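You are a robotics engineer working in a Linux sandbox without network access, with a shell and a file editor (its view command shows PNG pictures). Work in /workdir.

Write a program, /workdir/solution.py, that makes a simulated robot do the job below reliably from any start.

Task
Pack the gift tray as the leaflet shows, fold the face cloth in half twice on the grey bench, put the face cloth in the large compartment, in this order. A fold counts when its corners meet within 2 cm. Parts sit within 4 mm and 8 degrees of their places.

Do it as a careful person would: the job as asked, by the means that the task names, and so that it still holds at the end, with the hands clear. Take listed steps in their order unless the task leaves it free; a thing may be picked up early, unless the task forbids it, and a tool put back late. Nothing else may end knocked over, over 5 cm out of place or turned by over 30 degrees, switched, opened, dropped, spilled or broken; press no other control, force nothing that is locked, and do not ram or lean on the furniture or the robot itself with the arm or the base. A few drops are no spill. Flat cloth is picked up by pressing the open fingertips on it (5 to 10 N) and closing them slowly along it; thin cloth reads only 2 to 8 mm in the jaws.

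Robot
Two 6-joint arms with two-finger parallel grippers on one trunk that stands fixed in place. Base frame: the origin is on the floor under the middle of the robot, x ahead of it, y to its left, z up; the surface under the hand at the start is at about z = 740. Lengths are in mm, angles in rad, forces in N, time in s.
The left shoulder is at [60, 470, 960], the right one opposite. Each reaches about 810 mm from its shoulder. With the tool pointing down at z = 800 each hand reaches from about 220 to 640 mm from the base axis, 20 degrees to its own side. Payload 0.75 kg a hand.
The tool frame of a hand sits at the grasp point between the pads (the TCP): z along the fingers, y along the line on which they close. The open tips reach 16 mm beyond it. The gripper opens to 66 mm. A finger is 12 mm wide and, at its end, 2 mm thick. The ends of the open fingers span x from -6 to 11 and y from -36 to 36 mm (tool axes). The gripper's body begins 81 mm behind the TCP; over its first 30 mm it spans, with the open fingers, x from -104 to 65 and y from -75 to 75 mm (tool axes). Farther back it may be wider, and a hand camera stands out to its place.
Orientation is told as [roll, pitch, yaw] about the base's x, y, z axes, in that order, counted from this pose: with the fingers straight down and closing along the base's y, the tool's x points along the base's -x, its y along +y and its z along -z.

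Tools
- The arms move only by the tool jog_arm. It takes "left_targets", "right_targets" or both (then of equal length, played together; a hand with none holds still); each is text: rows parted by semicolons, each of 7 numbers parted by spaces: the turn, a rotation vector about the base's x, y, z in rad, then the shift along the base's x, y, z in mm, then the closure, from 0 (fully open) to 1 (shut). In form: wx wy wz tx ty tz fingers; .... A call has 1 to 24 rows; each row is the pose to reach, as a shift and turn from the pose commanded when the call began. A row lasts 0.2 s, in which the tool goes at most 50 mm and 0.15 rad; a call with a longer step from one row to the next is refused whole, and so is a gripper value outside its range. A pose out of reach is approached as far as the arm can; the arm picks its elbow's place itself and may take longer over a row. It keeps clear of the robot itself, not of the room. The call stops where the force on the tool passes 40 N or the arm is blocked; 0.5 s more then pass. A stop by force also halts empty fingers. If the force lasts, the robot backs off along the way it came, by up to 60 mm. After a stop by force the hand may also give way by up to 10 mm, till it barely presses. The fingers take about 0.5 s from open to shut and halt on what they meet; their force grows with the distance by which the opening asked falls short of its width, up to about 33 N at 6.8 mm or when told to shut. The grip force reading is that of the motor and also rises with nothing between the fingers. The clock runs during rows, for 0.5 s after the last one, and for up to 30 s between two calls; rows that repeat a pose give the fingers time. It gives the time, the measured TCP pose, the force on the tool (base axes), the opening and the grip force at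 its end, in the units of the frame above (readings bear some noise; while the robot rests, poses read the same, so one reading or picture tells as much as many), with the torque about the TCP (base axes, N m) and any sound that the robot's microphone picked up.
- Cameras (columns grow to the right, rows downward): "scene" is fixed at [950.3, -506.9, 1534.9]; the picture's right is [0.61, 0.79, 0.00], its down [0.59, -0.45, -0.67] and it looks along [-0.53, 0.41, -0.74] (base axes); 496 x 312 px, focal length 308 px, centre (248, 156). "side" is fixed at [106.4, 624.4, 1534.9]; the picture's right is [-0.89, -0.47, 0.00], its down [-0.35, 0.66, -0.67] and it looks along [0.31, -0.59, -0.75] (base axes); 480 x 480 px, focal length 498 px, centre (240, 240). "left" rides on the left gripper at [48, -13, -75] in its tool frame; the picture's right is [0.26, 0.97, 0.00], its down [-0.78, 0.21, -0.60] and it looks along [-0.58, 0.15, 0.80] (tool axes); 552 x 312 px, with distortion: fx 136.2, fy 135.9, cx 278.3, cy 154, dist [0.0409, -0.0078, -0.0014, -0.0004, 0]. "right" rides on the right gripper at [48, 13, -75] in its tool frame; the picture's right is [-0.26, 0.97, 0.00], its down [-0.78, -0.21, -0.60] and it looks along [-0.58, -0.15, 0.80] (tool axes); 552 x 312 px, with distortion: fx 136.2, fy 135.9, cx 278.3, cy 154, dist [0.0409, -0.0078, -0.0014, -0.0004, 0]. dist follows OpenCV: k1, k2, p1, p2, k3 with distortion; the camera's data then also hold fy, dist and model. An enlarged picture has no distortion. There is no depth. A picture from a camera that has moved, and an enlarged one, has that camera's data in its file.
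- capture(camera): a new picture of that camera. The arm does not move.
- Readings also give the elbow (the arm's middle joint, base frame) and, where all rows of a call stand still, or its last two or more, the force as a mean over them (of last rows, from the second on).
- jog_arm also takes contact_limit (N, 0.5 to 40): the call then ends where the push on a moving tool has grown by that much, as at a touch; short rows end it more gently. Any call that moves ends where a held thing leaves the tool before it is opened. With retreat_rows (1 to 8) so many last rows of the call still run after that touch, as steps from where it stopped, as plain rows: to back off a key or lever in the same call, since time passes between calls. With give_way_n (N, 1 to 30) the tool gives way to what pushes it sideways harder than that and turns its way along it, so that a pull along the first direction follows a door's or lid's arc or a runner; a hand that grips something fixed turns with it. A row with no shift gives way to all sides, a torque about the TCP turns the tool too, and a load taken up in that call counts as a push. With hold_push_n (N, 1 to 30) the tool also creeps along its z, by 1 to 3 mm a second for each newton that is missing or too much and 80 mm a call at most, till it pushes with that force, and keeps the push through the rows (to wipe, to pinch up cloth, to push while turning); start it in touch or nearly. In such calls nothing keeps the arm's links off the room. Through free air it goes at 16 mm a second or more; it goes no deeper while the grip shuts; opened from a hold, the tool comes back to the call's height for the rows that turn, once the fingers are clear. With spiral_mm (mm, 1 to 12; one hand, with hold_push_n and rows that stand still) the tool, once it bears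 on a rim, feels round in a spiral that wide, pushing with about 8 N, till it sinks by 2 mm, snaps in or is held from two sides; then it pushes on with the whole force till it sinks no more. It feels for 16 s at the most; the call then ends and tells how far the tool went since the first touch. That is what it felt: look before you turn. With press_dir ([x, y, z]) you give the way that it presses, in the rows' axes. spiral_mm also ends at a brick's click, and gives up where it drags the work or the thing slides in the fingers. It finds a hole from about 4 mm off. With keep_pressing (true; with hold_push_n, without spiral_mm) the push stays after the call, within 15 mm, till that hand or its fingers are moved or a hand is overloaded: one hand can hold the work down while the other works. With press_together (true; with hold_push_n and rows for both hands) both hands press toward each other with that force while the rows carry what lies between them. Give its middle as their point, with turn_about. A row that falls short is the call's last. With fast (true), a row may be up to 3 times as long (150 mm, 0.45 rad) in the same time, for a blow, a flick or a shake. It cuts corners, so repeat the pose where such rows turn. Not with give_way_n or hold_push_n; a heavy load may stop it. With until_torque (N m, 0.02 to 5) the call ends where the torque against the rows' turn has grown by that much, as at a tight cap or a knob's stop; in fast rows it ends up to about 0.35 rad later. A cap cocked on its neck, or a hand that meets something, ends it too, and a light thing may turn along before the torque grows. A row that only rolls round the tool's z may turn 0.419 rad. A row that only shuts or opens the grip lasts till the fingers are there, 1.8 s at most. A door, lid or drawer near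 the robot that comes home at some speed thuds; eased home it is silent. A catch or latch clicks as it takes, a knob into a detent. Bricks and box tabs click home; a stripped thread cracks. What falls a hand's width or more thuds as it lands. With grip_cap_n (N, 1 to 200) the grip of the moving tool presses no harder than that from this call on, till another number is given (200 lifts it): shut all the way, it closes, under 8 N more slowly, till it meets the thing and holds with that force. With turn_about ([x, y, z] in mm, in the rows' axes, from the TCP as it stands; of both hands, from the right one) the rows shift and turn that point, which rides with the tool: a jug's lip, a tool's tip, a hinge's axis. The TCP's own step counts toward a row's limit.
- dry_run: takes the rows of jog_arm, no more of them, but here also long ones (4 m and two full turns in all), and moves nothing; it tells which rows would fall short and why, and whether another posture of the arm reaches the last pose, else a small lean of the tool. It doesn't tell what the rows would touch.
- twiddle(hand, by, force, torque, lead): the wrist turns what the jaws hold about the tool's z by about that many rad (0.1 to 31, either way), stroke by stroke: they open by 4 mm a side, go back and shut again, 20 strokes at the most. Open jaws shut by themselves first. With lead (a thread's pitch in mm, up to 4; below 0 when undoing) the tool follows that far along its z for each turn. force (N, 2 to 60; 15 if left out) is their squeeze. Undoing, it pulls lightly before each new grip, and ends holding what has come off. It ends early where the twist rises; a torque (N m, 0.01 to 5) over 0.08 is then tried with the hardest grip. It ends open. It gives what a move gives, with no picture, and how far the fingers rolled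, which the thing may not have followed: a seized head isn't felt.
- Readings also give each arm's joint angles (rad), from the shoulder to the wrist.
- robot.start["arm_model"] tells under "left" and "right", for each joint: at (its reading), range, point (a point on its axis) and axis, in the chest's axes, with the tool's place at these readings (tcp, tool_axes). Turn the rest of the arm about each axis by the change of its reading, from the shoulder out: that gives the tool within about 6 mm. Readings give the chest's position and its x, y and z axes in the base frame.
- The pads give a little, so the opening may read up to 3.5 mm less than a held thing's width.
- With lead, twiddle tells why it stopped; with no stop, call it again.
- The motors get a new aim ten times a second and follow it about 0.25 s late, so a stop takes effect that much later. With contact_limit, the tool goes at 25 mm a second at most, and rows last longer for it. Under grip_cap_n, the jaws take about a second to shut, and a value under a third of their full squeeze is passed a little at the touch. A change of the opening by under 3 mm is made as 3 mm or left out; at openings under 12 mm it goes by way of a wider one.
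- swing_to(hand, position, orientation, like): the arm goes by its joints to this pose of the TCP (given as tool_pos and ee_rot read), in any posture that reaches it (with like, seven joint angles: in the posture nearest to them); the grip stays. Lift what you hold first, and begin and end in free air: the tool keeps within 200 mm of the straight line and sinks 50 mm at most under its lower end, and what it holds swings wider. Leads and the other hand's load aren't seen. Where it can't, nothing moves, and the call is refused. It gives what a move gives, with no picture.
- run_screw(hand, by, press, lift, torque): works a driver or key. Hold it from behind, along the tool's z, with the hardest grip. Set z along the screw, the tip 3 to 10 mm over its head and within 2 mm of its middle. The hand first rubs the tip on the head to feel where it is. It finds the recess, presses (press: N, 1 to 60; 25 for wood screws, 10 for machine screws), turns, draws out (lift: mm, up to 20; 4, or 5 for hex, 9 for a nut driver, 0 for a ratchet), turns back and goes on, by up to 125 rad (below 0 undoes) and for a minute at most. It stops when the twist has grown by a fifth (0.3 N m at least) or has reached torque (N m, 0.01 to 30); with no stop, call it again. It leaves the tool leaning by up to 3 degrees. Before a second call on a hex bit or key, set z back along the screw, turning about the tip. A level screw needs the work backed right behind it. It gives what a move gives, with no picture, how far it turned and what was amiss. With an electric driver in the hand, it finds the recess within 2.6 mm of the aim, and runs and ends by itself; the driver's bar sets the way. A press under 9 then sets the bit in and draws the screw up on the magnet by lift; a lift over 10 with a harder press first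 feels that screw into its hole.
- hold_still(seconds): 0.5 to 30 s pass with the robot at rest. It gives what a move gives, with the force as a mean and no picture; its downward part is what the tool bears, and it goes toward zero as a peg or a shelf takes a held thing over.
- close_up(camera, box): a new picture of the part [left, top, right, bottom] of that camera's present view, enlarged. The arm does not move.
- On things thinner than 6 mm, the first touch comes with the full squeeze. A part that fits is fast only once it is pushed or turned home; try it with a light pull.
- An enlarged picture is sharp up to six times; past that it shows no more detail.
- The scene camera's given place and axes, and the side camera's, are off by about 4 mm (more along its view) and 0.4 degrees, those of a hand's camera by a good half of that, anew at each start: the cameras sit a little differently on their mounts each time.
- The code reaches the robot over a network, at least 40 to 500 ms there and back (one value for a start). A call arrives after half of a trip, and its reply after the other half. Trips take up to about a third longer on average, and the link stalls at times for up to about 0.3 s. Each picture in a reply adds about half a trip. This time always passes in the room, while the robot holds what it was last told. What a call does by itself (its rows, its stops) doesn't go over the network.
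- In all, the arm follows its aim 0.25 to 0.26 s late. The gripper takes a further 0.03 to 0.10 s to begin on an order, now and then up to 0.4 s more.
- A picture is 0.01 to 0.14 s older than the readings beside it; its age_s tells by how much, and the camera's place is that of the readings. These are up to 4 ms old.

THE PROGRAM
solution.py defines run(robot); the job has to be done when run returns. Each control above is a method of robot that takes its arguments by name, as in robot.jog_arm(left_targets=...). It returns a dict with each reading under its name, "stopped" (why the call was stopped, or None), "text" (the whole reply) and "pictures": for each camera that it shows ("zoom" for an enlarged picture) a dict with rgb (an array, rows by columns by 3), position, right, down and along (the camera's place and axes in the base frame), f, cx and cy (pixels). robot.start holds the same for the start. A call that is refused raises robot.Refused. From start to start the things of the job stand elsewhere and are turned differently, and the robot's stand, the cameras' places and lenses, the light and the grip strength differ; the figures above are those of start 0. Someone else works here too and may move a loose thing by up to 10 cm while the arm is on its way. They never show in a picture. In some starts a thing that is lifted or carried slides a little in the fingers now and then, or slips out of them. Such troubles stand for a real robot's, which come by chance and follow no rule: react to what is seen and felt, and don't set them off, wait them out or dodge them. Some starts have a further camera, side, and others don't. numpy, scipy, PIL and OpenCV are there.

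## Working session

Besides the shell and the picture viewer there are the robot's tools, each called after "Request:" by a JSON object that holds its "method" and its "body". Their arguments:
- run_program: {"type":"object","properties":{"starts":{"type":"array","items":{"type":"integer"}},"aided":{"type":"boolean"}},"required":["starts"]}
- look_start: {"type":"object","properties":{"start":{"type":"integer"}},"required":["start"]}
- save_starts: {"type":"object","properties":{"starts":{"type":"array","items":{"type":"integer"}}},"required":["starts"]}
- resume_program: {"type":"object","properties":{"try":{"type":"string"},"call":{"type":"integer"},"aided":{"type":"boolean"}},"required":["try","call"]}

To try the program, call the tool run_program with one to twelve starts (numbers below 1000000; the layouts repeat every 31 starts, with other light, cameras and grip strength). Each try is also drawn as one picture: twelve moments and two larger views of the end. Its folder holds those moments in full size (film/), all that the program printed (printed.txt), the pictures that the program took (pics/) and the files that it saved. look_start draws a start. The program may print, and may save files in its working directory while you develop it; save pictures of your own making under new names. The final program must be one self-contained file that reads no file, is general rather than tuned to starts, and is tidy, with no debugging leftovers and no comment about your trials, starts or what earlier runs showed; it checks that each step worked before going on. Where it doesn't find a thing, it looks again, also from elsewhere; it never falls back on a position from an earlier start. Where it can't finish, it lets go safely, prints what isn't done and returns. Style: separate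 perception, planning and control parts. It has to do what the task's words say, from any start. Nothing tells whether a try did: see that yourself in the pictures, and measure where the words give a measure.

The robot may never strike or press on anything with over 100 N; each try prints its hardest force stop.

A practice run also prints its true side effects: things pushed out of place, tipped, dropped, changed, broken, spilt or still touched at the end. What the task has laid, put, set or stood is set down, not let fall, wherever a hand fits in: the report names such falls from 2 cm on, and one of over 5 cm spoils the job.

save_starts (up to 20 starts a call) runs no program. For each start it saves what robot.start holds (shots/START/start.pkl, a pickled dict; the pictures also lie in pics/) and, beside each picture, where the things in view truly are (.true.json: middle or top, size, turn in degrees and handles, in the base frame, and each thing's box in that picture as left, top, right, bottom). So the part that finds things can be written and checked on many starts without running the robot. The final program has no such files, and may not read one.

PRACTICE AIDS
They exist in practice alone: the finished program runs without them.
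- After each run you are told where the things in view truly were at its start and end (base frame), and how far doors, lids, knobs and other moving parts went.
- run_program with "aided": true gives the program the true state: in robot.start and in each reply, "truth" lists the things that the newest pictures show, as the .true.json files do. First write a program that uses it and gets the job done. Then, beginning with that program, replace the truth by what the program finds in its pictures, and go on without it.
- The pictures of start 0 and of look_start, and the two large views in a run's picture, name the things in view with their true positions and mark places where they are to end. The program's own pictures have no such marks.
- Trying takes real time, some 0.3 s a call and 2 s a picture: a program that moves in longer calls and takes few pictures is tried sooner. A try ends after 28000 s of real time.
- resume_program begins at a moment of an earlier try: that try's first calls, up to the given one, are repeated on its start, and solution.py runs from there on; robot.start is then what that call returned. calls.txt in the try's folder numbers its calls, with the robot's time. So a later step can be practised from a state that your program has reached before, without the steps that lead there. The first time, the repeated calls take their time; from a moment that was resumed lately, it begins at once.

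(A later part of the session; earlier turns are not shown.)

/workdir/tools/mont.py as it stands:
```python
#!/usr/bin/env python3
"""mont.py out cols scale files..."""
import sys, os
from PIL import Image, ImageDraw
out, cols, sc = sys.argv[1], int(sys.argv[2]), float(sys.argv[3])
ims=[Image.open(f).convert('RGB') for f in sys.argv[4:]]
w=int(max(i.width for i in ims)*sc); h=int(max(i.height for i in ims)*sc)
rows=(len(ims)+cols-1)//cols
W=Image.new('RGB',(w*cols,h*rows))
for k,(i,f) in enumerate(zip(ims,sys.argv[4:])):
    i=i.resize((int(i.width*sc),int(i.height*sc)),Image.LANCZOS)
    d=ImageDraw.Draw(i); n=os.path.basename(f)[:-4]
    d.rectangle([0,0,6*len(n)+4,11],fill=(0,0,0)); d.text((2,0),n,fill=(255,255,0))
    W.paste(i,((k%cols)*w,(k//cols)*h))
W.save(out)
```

Request:
{"method": "run_program", "body": {"starts": [4,15,5], "aided": true}}

```text
start 4: the program ran to its end; ended at 27 s after 17 calls; force stops 0; side effects: face cloth is still touched; picture: runs/006_start4/film.png
truly, at the start (base frame, mm): soap dish middle [391.0, 278.0, 749.0], turned -69.0 degrees; slatted rack middle [366.0, 428.0, 751.0], turned 73.0 degrees; guest soap middle [474.0, 166.0, 751.0], turned -1.0 degrees; tea light middle [379.0, 128.0, 752.0], turned -151.0 degrees; tea light middle [475.0, 435.0, 752.0], turned -123.0 degrees; face cloth middle [416.0, -56.0, 762.0], its own corners [[454.0, 12.0, 744.0], [368.0, -36.0, 743.0], [375.0, -193.0, 743.0], [519.0, -22.0, 744.0]], 33% lying open; grey bench top [632.0, -52.0, 740.0], turned -90.0 degrees; large compartment top [477.0, -352.0, 744.0], turned -90.0 degrees; gift tray middle [427.0, -352.0, 754.0], turned -90.0 degrees; gift leaflet middle [737.0, 68.0, 873.0], turned -73.0 degrees
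truly, at the end (base frame, mm): soap dish middle [391.0, 278.0, 749.0], turned -69.0 degrees; slatted rack middle [366.0, 428.0, 751.0], turned 73.0 degrees; guest soap middle [474.0, 166.0, 751.0], turned -1.0 degrees; tea light middle [379.0, 128.0, 752.0], turned -151.0 degrees; tea light middle [475.0, 435.0, 752.0], turned -123.0 degrees; face cloth middle [396.0, 1.0, 1008.0], its own corners [[445.0, 23.0, 825.0], [357.0, -70.0, 954.0], [385.0, -13.0, 1201.0], [387.0, -57.0, 955.0]], 11% lying open; grey bench top [632.0, -52.0, 740.0], turned -90.0 degrees; large compartment top [477.0, -352.0, 744.0], turned -90.0 degrees

start 15: the program ran to its end; ended at 21 s after 17 calls; force stops 0; side effects: face cloth is still touched; picture: runs/006_start15/film.png
truly, at the start (base frame, mm): soap dish middle [567.0, 146.0, 749.0], turned -96.0 degrees; slatted rack middle [327.0, 319.0, 751.0], turned -70.0 degrees; guest soap middle [325.0, 197.0, 751.0], turned -11.0 degrees; tea light middle [464.0, 209.0, 752.0], turned 17.0 degrees; tea light middle [520.0, 443.0, 752.0], turned 109.0 degrees; face cloth middle [430.0, -28.0, 762.0], its own corners [[435.0, 53.0, 749.0], [376.0, -32.0, 743.0], [452.0, -169.0, 743.0], [499.0, 48.0, 745.0]], 33% lying open; grey bench top [632.0, -52.0, 740.0], turned -90.0 degrees; large compartment top [477.0, -352.0, 744.0], turned -90.0 degrees; gift tray middle [427.0, -352.0, 754.0], turned -90.0 degrees
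truly, at the end (base frame, mm): soap dish middle [567.0, 146.0, 749.0], turned -96.0 degrees; slatted rack middle [327.0, 319.0, 751.0], turned -70.0 degrees; guest soap middle [325.0, 197.0, 751.0], turned -11.0 degrees; tea light middle [464.0, 209.0, 752.0], turned 17.0 degrees; tea light middle [520.0, 443.0, 752.0], turned 109.0 degrees; face cloth middle [420.0, -40.0, 1026.0], its own corners [[460.0, -10.0, 847.0], [388.0, -12.0, 958.0], [372.0, -24.0, 1173.0], [343.0, -86.0, 977.0]], 13% lying open; grey bench top [632.0, -52.0, 740.0], turned -90.0 degrees; large compartment top [477.0, -352.0, 744.0], turned -90.0 degrees

start 5: the program ran to its end; ended at 25 s after 17 calls; force stops 0; side effects: none; picture: runs/006_start5/film.png
truly, at the start (base frame, mm): soap dish middle [408.0, 93.0, 749.0], turned 11.0 degrees; slatted rack middle [353.0, 273.0, 751.0], turned 177.0 degrees; guest soap middle [544.0, 110.0, 751.0], turned -179.0 degrees; tea light middle [293.0, 75.0, 752.0], turned -124.0 degrees; tea light middle [478.0, 345.0, 752.0], turned 126.0 degrees; face cloth middle [427.0, -80.0, 761.0], its own corners [[446.0, -6.0, 745.0], [372.0, -73.0, 743.0], [415.0, -223.0, 743.0], [520.0, -17.0, 744.0]], 35% lying open; grey bench top [632.0, -52.0, 740.0], turned -90.0 degrees; large compartment top [477.0, -352.0, 744.0], turned -90.0 degrees; gift tray middle [427.0, -352.0, 754.0], turned -90.0 degrees
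truly, at the end (base frame, mm): soap dish middle [408.0, 93.0, 749.0], turned 11.0 degrees; slatted rack middle [353.0, 273.0, 751.0], turned 177.0 degrees; guest soap middle [544.0, 110.0, 751.0], turned -179.0 degrees; tea light middle [293.0, 75.0, 752.0], turned -124.0 degrees; tea light middle [478.0, 345.0, 752.0], turned 126.0 degrees; face cloth middle [427.0, -82.0, 759.0], its own corners [[447.0, -7.0, 746.0], [372.0, -73.0, 743.0], [410.0, -223.0, 743.0], [520.0, -16.0, 744.0]], 36% lying open; grey bench top [632.0, -52.0, 740.0], turned -90.0 degrees; large compartment top [477.0, -352.0, 744.0], turned -90.0 degrees
```

```bash
cd /workdir; for d in $(ls -d runs/006*); do cat $d/out.txt | cut -c1-400; done; tools/mont.py tmp/a.png 4 0.9 runs/006_start{4,15,5}/s*_{above,press,shut}.png; ls runs/006_start4
```

```text
var 1 [ 459.70888115 -142.08210351  743.        ] 74.01908285160508
r p=[460.4, -142.9, 773.8] r=[-0.005, -0.001, 1.295] F=[2.3, 2.6, 2.3] o=43.3 gf=0.0
7.2 r p=[461.2, -142.1, 758.8] r=[-0.01, -0.007, 1.295] F=[-6.8, -7.3, 12.8] o=43.5 gf=0.7 
right_grasp_force: 0.7
right_joint angles: [0.686, 0.831, 0.0, 1.3, -0.005, 0.998, -0.607]
right_elbow: [262.0, -303.9, 1117.9]
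right joints allow a turn about the tool's z of: [3.665, -2.443]
chest position: [-0.1, -0.1, 959.8]
chest axes: [[1.0, 0.0, 0.0002], [0.0, 1.0, 0.0], [-0.0002, 0.0, 1.0]]
12.7 r p=[461.9, -140.4, 759.1] r=[-0.014, -0.01, 1.295] F=[1.8, 1.4, 11.0] o=4.4 gf=25.3
14.3 r p=[453.1, -148.0, 778.9] r=[0.018, 0.035, 1.295] F=[-0.9, -0.4, -4.8] o=4.4 gf=25.0
{'name': 'face cloth', 'centre': [431.0, -30.0, 762.0], 'corners': [[446.0, -174.0, 773.0], [497.0, -134.0, 763.0], [499.0, 48.0, 745.0], [367.0, 54.0, 756.0]], 'top_z': 799.0, 'own_corners': [[435.0, 53.0, 748.0], [376.0, -32.0, 743.0], [446.0, -174.0, 773.0], [499.0, 48.0, 745.0]], 'lies_open': 0.32}
17.2 r p=[340.5, -92.5, 1008.5] r=[0.353, -0.342, -0.068] F=[3.0, 4.9, -1.5] o=4.2 gf=24.9
{'name': 'face cloth', 'centre': [379.0, -76.0, 840.0], 'corners': [[312.0, -114.0, 767.0], [358.0, -152.0, 775.0], [438.0, 2.0, 748.0], [368.0, 4.0, 775.0]], 'top_z': 1003.0, 'own_corners': [[430.0, -52.0, 743.0], [312.0, -114.0, 767.0], [323.0, -91.0, 991.0], [358.0, -152.0, 775.0]], 'lies_open': 0.16}
19.3 r p=[380.4, -35.3, 1192.9] r=[1.114, -0.639, -0.415] F=[-1.4, -0.9, -4.0] o=4.2 gf=24.6
{'name': 'face cloth', 'centre': [420.0, -40.0, 1026.0], 'corners': [[372.0, -24.0, 1173.0], [344.0, -84.0, 977.0], [487.0, -63.0, 921.0], [492.0, -24.0, 889.0]], 'top_z': 1198.0, 'own_corners': [[460.0, -8.0, 847.0], [387.0, -12.0, 958.0], [372.0, -24.0, 1173.0], [344.0, -84.0, 977.0]], 'lies_open': 0.13}
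real 67.98315930366516 sim 20.9
var 0 [ 383.09891077 -184.14519089  743.        ] -42.44710185282824
r p=[382.6, -184.5, 772.2] r=[0.001, 0.0, -0.745] F=[-0.7, -0.5, 2.1] o=49.8 gf=0.1
6.9 r p=[384.4, -183.2, 759.9] r=[0.012, 0.0, -0.745] F=[-4.6, -4.4, 11.2] o=49.4 gf=0.0 4
right_grasp_force: 0.0
right_joint angles: [0.723, 0.606, 0.0, 1.756, 0.002, 0.768, 1.466]
right_elbow: [225.0, -325.0, 1173.2]
right joints allow a turn about the tool's z of: [1.571, -4.538]
chest position: [0.0, -0.1, 959.9]
chest axes: [[1.0, 0.0, 0.0002], [0.0, 1.0, 0.0], [-0.0002, 0.0, 1.0]]
16.0 r p=[385.8, -182.6, 759.6] r=[0.012, 0.0, -0.745] F=[0.5, 1.8, 11.0] o=4.7 gf=9.7
18.1 r p=[377.8, -190.1, 788.0] r=[-0.036, 0.005, -0.745] F=[0.6, -0.4, -5.4] o=3.7 gf=30.9
{'name': 'face cloth', 'centre': [415.0, -63.0, 761.0], 'corners': [[359.0, -177.0, 771.0], [416.0, -200.0, 759.0], [521.0, -21.0, 744.0], [396.0, 43.0, 758.0]], 'top_z': 797.0, 'own_corners': [[454.0, 12.0, 745.0], [368.0, -36.0, 743.0], [377.0, -189.0, 772.0], [521.0, -21.0, 744.0]], 'lies_open': 0.36}
21.5 r p=[338.0, -97.9, 995.0] r=[0.407, -0.295, -0.068] F=[0.3, -0.4, -5.1] o=3.1 gf=30.7
{'name': 'face cloth', 'centre': [370.0, -61.0, 810.0], 'corners': [[332.0, -26.0, 786.0], [322.0, -111.0, 805.0], [451.0, -133.0, 749.0], [405.0, 32.0, 752.0]], 'top_z': 985.0, 'own_corners': [[428.0, -39.0, 744.0], [322.0, -66.0, 743.0], [340.0, -89.0, 980.0], [451.0, -133.0, 749.0]], 'lies_open': 0.19}
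24.4 r p=[383.7, -32.5, 1205.1] r=[1.143, -0.661, -0.419] F=[-2.3, -2.6, -3.9] o=2.9 gf=30.9
{'name': 'face cloth', 'centre': [394.0, -1.0, 1008.0], 'corners': [[342.0, 18.0, 927.0], [344.0, -69.0, 956.0], [447.0, -24.0, 884.0], [425.0, 55.0, 872.0]], 'top_z': 1209.0, 'own_corners': [[437.0, 12.0, 824.0], [344.0, -69.0, 956.0], [385.0, -13.0, 1201.0], [378.0, -60.0, 956.0]], 'lies_open': 0.12}
real 86.704256772995 sim 26.1
var 2 [ 428.57645068 -198.51163568  743.        ] -29.004167686477086
r p=[426.0, -202.8, 770.7] r=[-0.007, 0.002, -0.51] F=[-5.8, -4.2, 3.0] o=44.1 gf=0.1
6.0 r p=[428.4, -200.8, 758.3] r=[0.003, -0.002, -0.511] F=[-7.5, -5.8, 12.8] o=44.5 gf=0.6 4.5
right_grasp_force: 0.6
right_joint angles: [0.632, 0.668, 0.0, 1.635, 0.0, 0.836, 1.143]
right_elbow: [248.1, -332.9, 1158.9]
right joints allow a turn about the tool's z of: [1.92, -4.189]
chest position: [-0.3, -0.1, 960.0]
chest axes: [[1.0, 0.0, 0.0002], [0.0, 1.0, 0.0], [-0.0002, 0.0, 1.0]]
15.2 r p=[430.2, -198.4, 758.1] r=[0.008, -0.006, -0.508] F=[-1.7, -1.9, 9.9] o=4.3 gf=6.2
STOP 9 stopped in row 4 (right hand): the held thing left the tool; the commanded pose is now the measured one
17.4 r p=[422.4, -203.9, 783.3] r=[-0.033, 0.016, -0.508] F=[-0.2, -0.6, 0.0] o=0.0 gf=22.1
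{'name': 'face cloth', 'centre': [427.0, -82.0, 759.0], 'corners': [[410.0, -223.0, 743.0], [493.0, -186.0, 758.0], [520.0, -16.0, 744.0], [384.0, 14.0, 756.0]], 'top_z': 796.0, 'own_corners': [[447.0, -7.0, 746.0], [372.0, -73.0, 743.0], [410.0, -223.0, 743.0], [520.0, -16.0, 744.0]], 'lies_open': 0.36}
20.2 r p=[334.8, -101.4, 986.4] r=[0.391, -0.304, -0.066] F=[0.2, 0.3, -3.6] o=0.0 gf=21.9
{'name': 'face cloth', 'centre': [427.0, -82.0, 759.0], 'corners': [[410.0, -223.0, 743.0], [493.0, -186.0, 758.0], [520.0, -16.0, 744.0], [384.0, 14.0, 756.0]], 'top_z': 796.0, 'own_corners': [[447.0, -7.0, 746.0], [372.0, -73.0, 743.0], [410.0, -223.0, 743.0], [520.0, -16.0, 744.0]], 'lies_open': 0.36}
22.6 r p=[383.6, -33.3, 1200.5] r=[1.131, -0.656, -0.421] F=[-1.2, -2.0, -3.7] o=0.0 gf=21.6
{'name': 'face cloth', 'centre': [427.0, -82.0, 759.0], 'corners': [[410.0, -223.0, 743.0], [493.0, -186.0, 758.0], [520.0, -16.0, 744.0], [384.0, 14.0, 756.0]], 'top_z': 796.0, 'own_corners': [[447.0, -7.0, 746.0], [372.0, -73.0, 743.0], [410.0, -223.0, 743.0], [520.0, -16.0, 744.0]], 'lies_open': 0.36}
real 59.02094078063965 sim 24.1
calls.txt
film
film.png
log.pkl
out.txt
pics
printed.txt
s004_above.pkl
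s004_above.png
s006_press.pkl
s006_press.png
s008_shut.pkl
s008_shut.png
s010_up.pkl
s010_up.png
s011_up.pkl
s011_up.png
s013_hang.pkl
s013_hang.png
s016_hang.pkl
s016_hang.png
s017_hang.pkl
s017_hang.png
solution.py
```

```bash
cd /workdir; tools/mont.py tmp/a.png 4 0.88 runs/006_start{4,15,5}/s0{04,06,08,10}*.png; tools/mont.py tmp/b.png 4 1 runs/006_start{4,15}/s0{11,13,16,17}*.png
```

```text
(no output)
```

View /workdir/tmp/a.png

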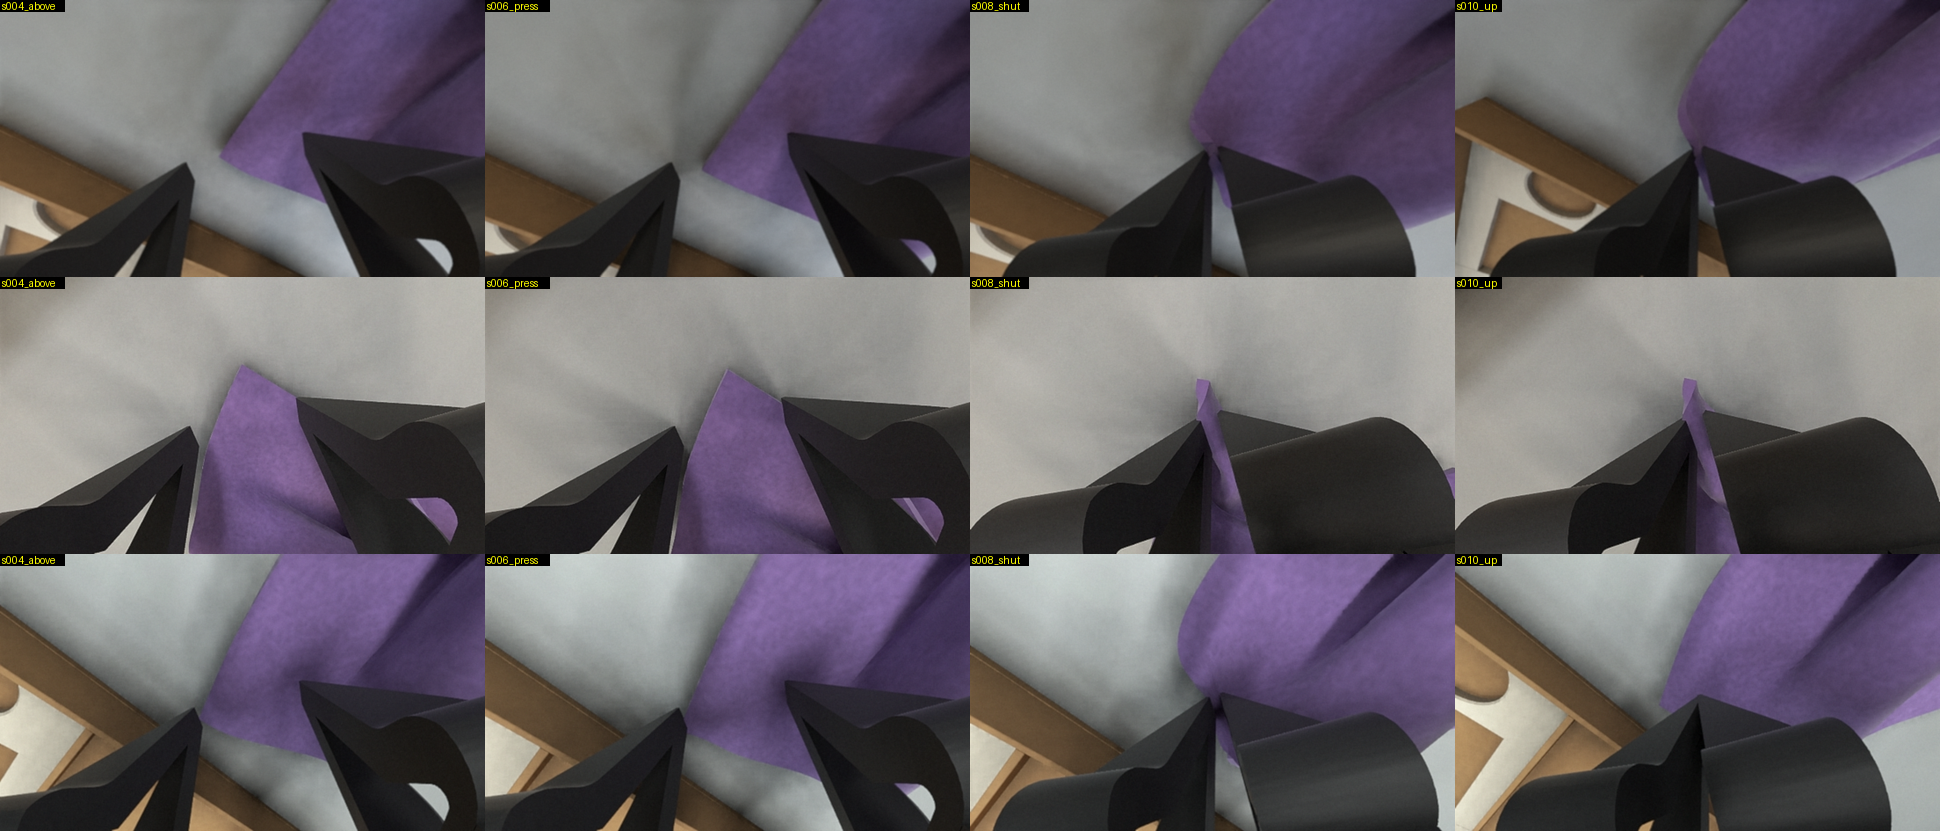

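View /workdir/tmp/b.png

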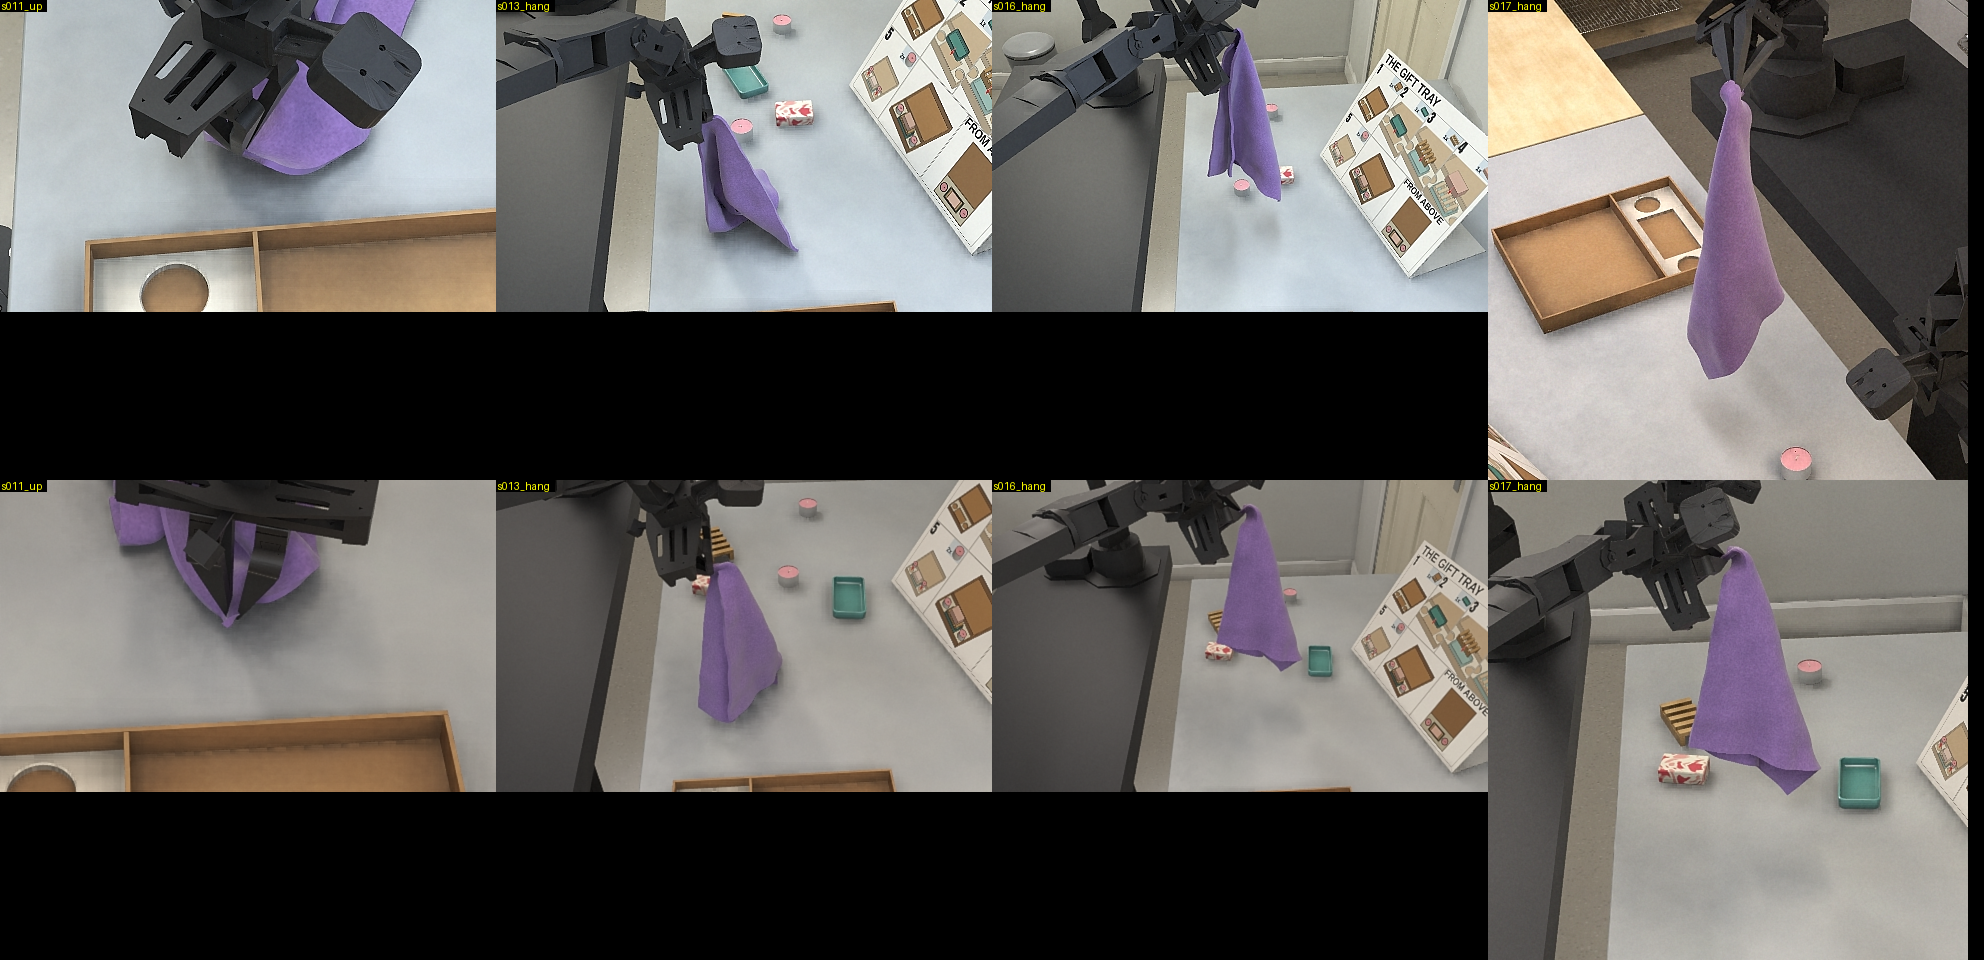

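```bash
cd /workdir; mkdir -p an; cat > an/fit0.py <<'EOF'
import numpy as np, cv2, pickle, glob, sys
from scipy.spatial.transform import Rotation as Rot
from scipy.optimize import least_squares
from scipy.ndimage import map_coordinates, gaussian_filter
def ex(w): return Rot.from_rotvec(w).as_matrix()
def rv(R): return Rot.from_matrix(R).as_rotvec()
class Cam:
    def __init__(s,p):
        s.pos=np.array(p['position'],float); R=np.array([p['right'],p['down'],p['along']],float).T
        u,_,v=np.linalg.svd(R); s.R=u@v; s.f=p['f']; s.fy=p.get('fy',p['f']); s.cx=p['cx']-.5; s.cy=p['cy']-.5; s.dist=p.get('dist'); s.rgb=p['rgb']
    def proj(s,P,pos=None,R=None):
        q=(P-(s.pos if pos is None else pos))@(s.R if R is None else R)
        z=np.maximum(q[...,2],1e-3); x=q[...,0]/z; y=q[...,1]/z
        if s.dist is not None:
            k1,k2,p1,p2,_=s.dist; r2=np.minimum(x*x+y*y,5.5); k=1+k1*r2+k2*r2*r2
            x,y=x*k+2*p1*x*y+p2*(r2+2*x*x),y*k+p1*(r2+2*y*y)+2*p2*x*y
        return np.stack([s.cx+s.f*x,s.cy+s.fy*y],-1)
def seg(a,b,step=4):
    a=np.array(a,float);b=np.array(b,float);L=np.linalg.norm(b-a);n=max(2,int(L/step))
    t=(np.arange(n)+.5)/n; return a+t[:,None]*(b-a),np.tile((b-a)/L,(n,1))
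def rect(x0,x1,y0,y1,z,n=20):
    P=[];T=[];N=[]
    for a,b,nn in(((x0,y0),(x1,y0),(0,-1)),((x1,y0),(x1,y1),(1,0)),((x1,y1),(x0,y1),(0,1)),((x0,y1),(x0,y0),(-1,0))):
        a=np.array(a,float);b=np.array(b,float);t=np.linspace(.07,.93,n)[:,None]
        P.append(np.c_[a+t*(b-a),np.full(n,z)]);T.append(np.tile(np.r_[(b-a)/np.linalg.norm(b-a),0],(n,1)));N.append(np.tile(np.r_[nn,0],(n,1)))
    return np.vstack(P),np.vstack(T),np.vstack(N).astype(float)
def circ(x,y,r,z,n=32):
    a=np.arange(n)*2*np.pi/n;N=np.c_[np.cos(a),np.sin(a),0*a]
    return np.array([x,y,z])+r*N,np.c_[-np.sin(a),np.cos(a),0*a],N
def hit(P,c,lo,hi):
    d=c-P
    with np.errstate(all='ignore'):
        t0=(np.array(lo)-P)/d;t1=(np.array(hi)-P)/d
    a=np.minimum(t0,t1).max(1);b=np.maximum(t0,t1).min(1)
    return (b>np.maximum(a,0)+1e-9)&(a<1)
WALLS=[((-145,-110,0),(-141,110,28)),((141,-110,0),(145,110,28)),((-145,-110,0),(145,-106,28)),((-145,106,0),(145,110,28)),((-45,-110,0),(-41,110,28))]
def tray(g,c):
    zi,hw,hl,r,yh,xc,rim=g
    out=[]
    P,T,N=rect(-145,145,-110,110,28,40); front=((c-P)*N).sum(1)>0
    P[front,2]=0; out.append((P,T,N,np.ones(len(P),bool)))
    P,T,N=rect(-141,-45,-106,106,zi,30); front=((c-P)*N).sum(1)>0
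    P[front,2]=28; out.append((P,T,-N,np.ones(len(P),bool)))
    for P,T,N in (rect(xc-hw,xc+hw,-hl,hl,zi),circ(xc,yh,r,zi),circ(xc,-yh,r,zi)):
        front=((c-P)*N).sum(1)>0
        out.append((P,T,N,front))
    P,T,N,V=[np.concatenate(x) for x in zip(*out)]
    for lo,hi in WALLS: V&=~hit(P,c,np.array(lo)+.2,np.array(hi)-.2)
    return P,T,N,V
def measure(cam,feat,dark,P,T,N,pos,R,rng,thr=.05):
    u=cam.proj(P,pos,R); t=cam.proj(P+T*.1,pos,R)-u; t/=np.linalg.norm(t,axis=1,keepdims=True)+1e-12
    n=np.c_[-t[:,1],t[:,0]]
    return u,n
def search(feat,dark,u,n,rng,thr):
    s=np.arange(-rng-2,rng+2.01,.5); q=u[:,None]+s[None,:,None]*n[:,None]
    v=map_coordinates(feat,[q[...,1],q[...,0]],order=1,cval=np.nan)
    dk=map_coordinates(dark,[q[...,1],q[...,0]],order=1,cval=1)
    g=np.nan_to_num(v[:,:-4]-v[:,4:]); g[dk[:,2:-2]>.1]=0
    k=np.argmax(g*np.exp(-(s[2:-2]/rng)**2/2),1); i=np.arange(len(u)); k=np.clip(k,1,g.shape[1]-2)
    a,b,c=g[i,k-1],g[i,k],g[i,k+1]
    ok=(b>thr)&(a>0)&(c>0)
    off=s[2:-2][k]+.5*np.clip(.5*(a-c)/np.minimum(a-2*b+c,-1e-9),-1,1)
    return u+off[:,None]*n,ok
def features(rgb):
    im=gaussian_filter(rgb.astype(float),(.7,.7,0))
    f=(im[...,0]-im[...,2])/(im[...,0]+im[...,2]+20)
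    mx=im.max(2); dark=cv2.dilate(((mx<.42*np.percentile(mx,75))&(f<.12)).astype(np.uint8),np.ones((5,5)))
    return f,dark.astype(float)
def normals(cam,P,T,N,pos,R):
    u=cam.proj(P,pos,R); t=cam.proj(P+T*.1,pos,R)-u; t/=np.linalg.norm(t,axis=1,keepdims=True)+1e-12
    n=np.c_[-t[:,1],t[:,0]]
    # brown side: for silhouettes the normal that leaves the brown region
    m=cam.proj(P+N*.1,pos,R)-u; n*=np.sign((m*n).sum(1))[:,None]
    return u,n
def fit_cam(cam,origin,g,rngs=(16,12,8,6,4,3,2,2),free_g=False,draw=None):
    feat,dark=features(cam.rgb); x=np.zeros(6); g=np.array(g,float)
    for rng in rngs:
        pos=cam.pos+x[:3]-origin; R=ex(x[3:])@cam.R
        P,T,N,V=tray(g,pos); u,n=normals(cam,P,T,N,pos,R)
        V&=((P-pos)@R[:,2]>10)
        q,ok=search(feat,dark,u,n,rng,.04); ok&=V
        if ok.sum()<20: return None
        def res(y):
            PP=tray(y[6:],pos)[0] if free_g else P
            r=((cam.proj(PP[ok],cam.pos+y[:3]-origin,ex(y[3:6])@cam.R)-q[ok])*n[ok]).sum(1)
            return np.r_[r,y[:3]/30,y[3:6]/.1,(y[6:]-g)/30 if free_g else []]
        s=least_squares(res,np.r_[x,g] if free_g else x,loss='cauchy',f_scale=max(.4,rng/5),x_scale=[1,1,1,.005,.005,.005]+[1]*(7*free_g))
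        x=s.x[:6]
        if free_g and rng<=4: g=s.x[6:]
    r=s.fun[:ok.sum()]
    if draw:
        im=cv2.resize(cam.rgb,None,fx=2,fy=2); uu=cam.proj(P,cam.pos+x[:3]-origin,ex(x[3:])@cam.R)
        for a,o,v in zip(uu,ok,V):
            if v: cv2.circle(im,(int(a[0]*2+1),int(a[1]*2+1)),1,(0,255,0) if o else (255,0,0),-1)
        cv2.imwrite(draw,im[...,::-1])
    return x,g,ok.sum(),np.median(abs(r))
def origin(d):
    s=pickle.load(open(d+'/start.pkl','rb')); t=[x for x in s['truth'] if x['name']=='large compartment'][0]['top']
    return np.array(t)-[50,0,4]
if __name__=='__main__':
    np.set_printoptions(precision=2,suppress=True,linewidth=200)
    for d in sorted(glob.glob('runs/005_*')):
        for f in sorted(glob.glob(d+'/s*_small.pkl')+glob.glob(d+'/s*_tray.pkl')):
            c=Cam(pickle.load(open(f,'rb')))
            r=fit_cam(c,origin(d),[12,30,52,20,80,-93,0],rngs=(24,16,12,8,6,4,3,2,2,2),free_g=True,draw='tmp/f_%s_%s.png'%(d[9:],f.split('/')[-1][:4]))
            if r: print(f,r[0][:3],np.degrees(r[0][3:]),r[1],r[2],round(r[3],2))
EOF
python3 an/fit0.py; tools/mont.py tmp/a.png 4 0.5 tmp/f_*.png
```

```text
runs/005_start15/s047_scene_small.pkl [ 1.32 23.06 11.31] [-2.67  0.09 -0.17] [  6.03  30.22  50.79  19.9   79.   -93.97   0.  ] 244 0.18
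runs/005_start15/s048_scene_tray.pkl [ -8.53 -18.16 -10.5 ] [ 0.64 -0.56 -0.42] [ 15.17  29.93  54.62  21.46  79.95 -93.21   0.  ] 341 0.19
runs/005_start15/s053_side_small.pkl [2.08 1.4  5.53] [-0.13  0.01 -0.32] [ 11.72  30.29  52.57  20.15  78.33 -93.41   0.  ] 258 0.13
runs/005_start15/s054_side_tray.pkl [  1.02 -11.98  -8.  ] [ 0.55 -0.01 -0.36] [ 12.25  30.02  54.24  19.84  77.5  -93.34   0.  ] 330 0.11
runs/005_start37/s047_scene_small.pkl [13.83 -6.56  4.67] [ 0.07  0.95 -0.18] [ 12.09  30.39  52.89  20.69  79.01 -92.95   0.  ] 217 0.2
runs/005_start37/s048_scene_tray.pkl [ -1.15 -22.31  11.37] [ 0.29  0.22 -0.1 ] [ 14.31  30.41  55.11  21.13  79.   -92.95   0.  ] 302 0.12
runs/005_start37/s053_side_small.pkl [-2.43 -0.28 -3.65] [ 0.21 -0.19  0.11] [ 12.45  30.03  52.33  20.5   79.12 -93.37   0.  ] 246 0.16
runs/005_start37/s054_side_tray.pkl [-2.26  1.27  0.32] [-0.02 -0.12  0.03] [ 13.09  29.9   52.49  20.6   79.23 -93.43   0.  ] 343 0.16
runs/005_start4/s047_scene_small.pkl [-3.19  6.28  3.07] [ 0.06  0.08 -0.41] [ 12.64  30.2   52.29  20.56  79.32 -93.21   0.  ] 232 0.14
runs/005_start4/s048_scene_tray.pkl [-10.62   5.61   8.85] [-0.02 -0.44 -0.58] [ 14.83  30.23  52.75  20.73  79.57 -92.64   0.  ] 349 0.19
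runs/005_start4/s053_side_small.pkl [-2.37  3.71 -2.82] [-0.28 -0.09  0.19] [ 11.67  30.07  54.18  20.1   77.67 -92.46   0.  ] 247 0.15
runs/005_start4/s054_side_tray.pkl [-6.03 12.44 -5.57] [-0.58 -0.25  0.28] [ 12.99  30.28  55.24  20.36  77.88 -92.22   0.  ] 328 0.12
```

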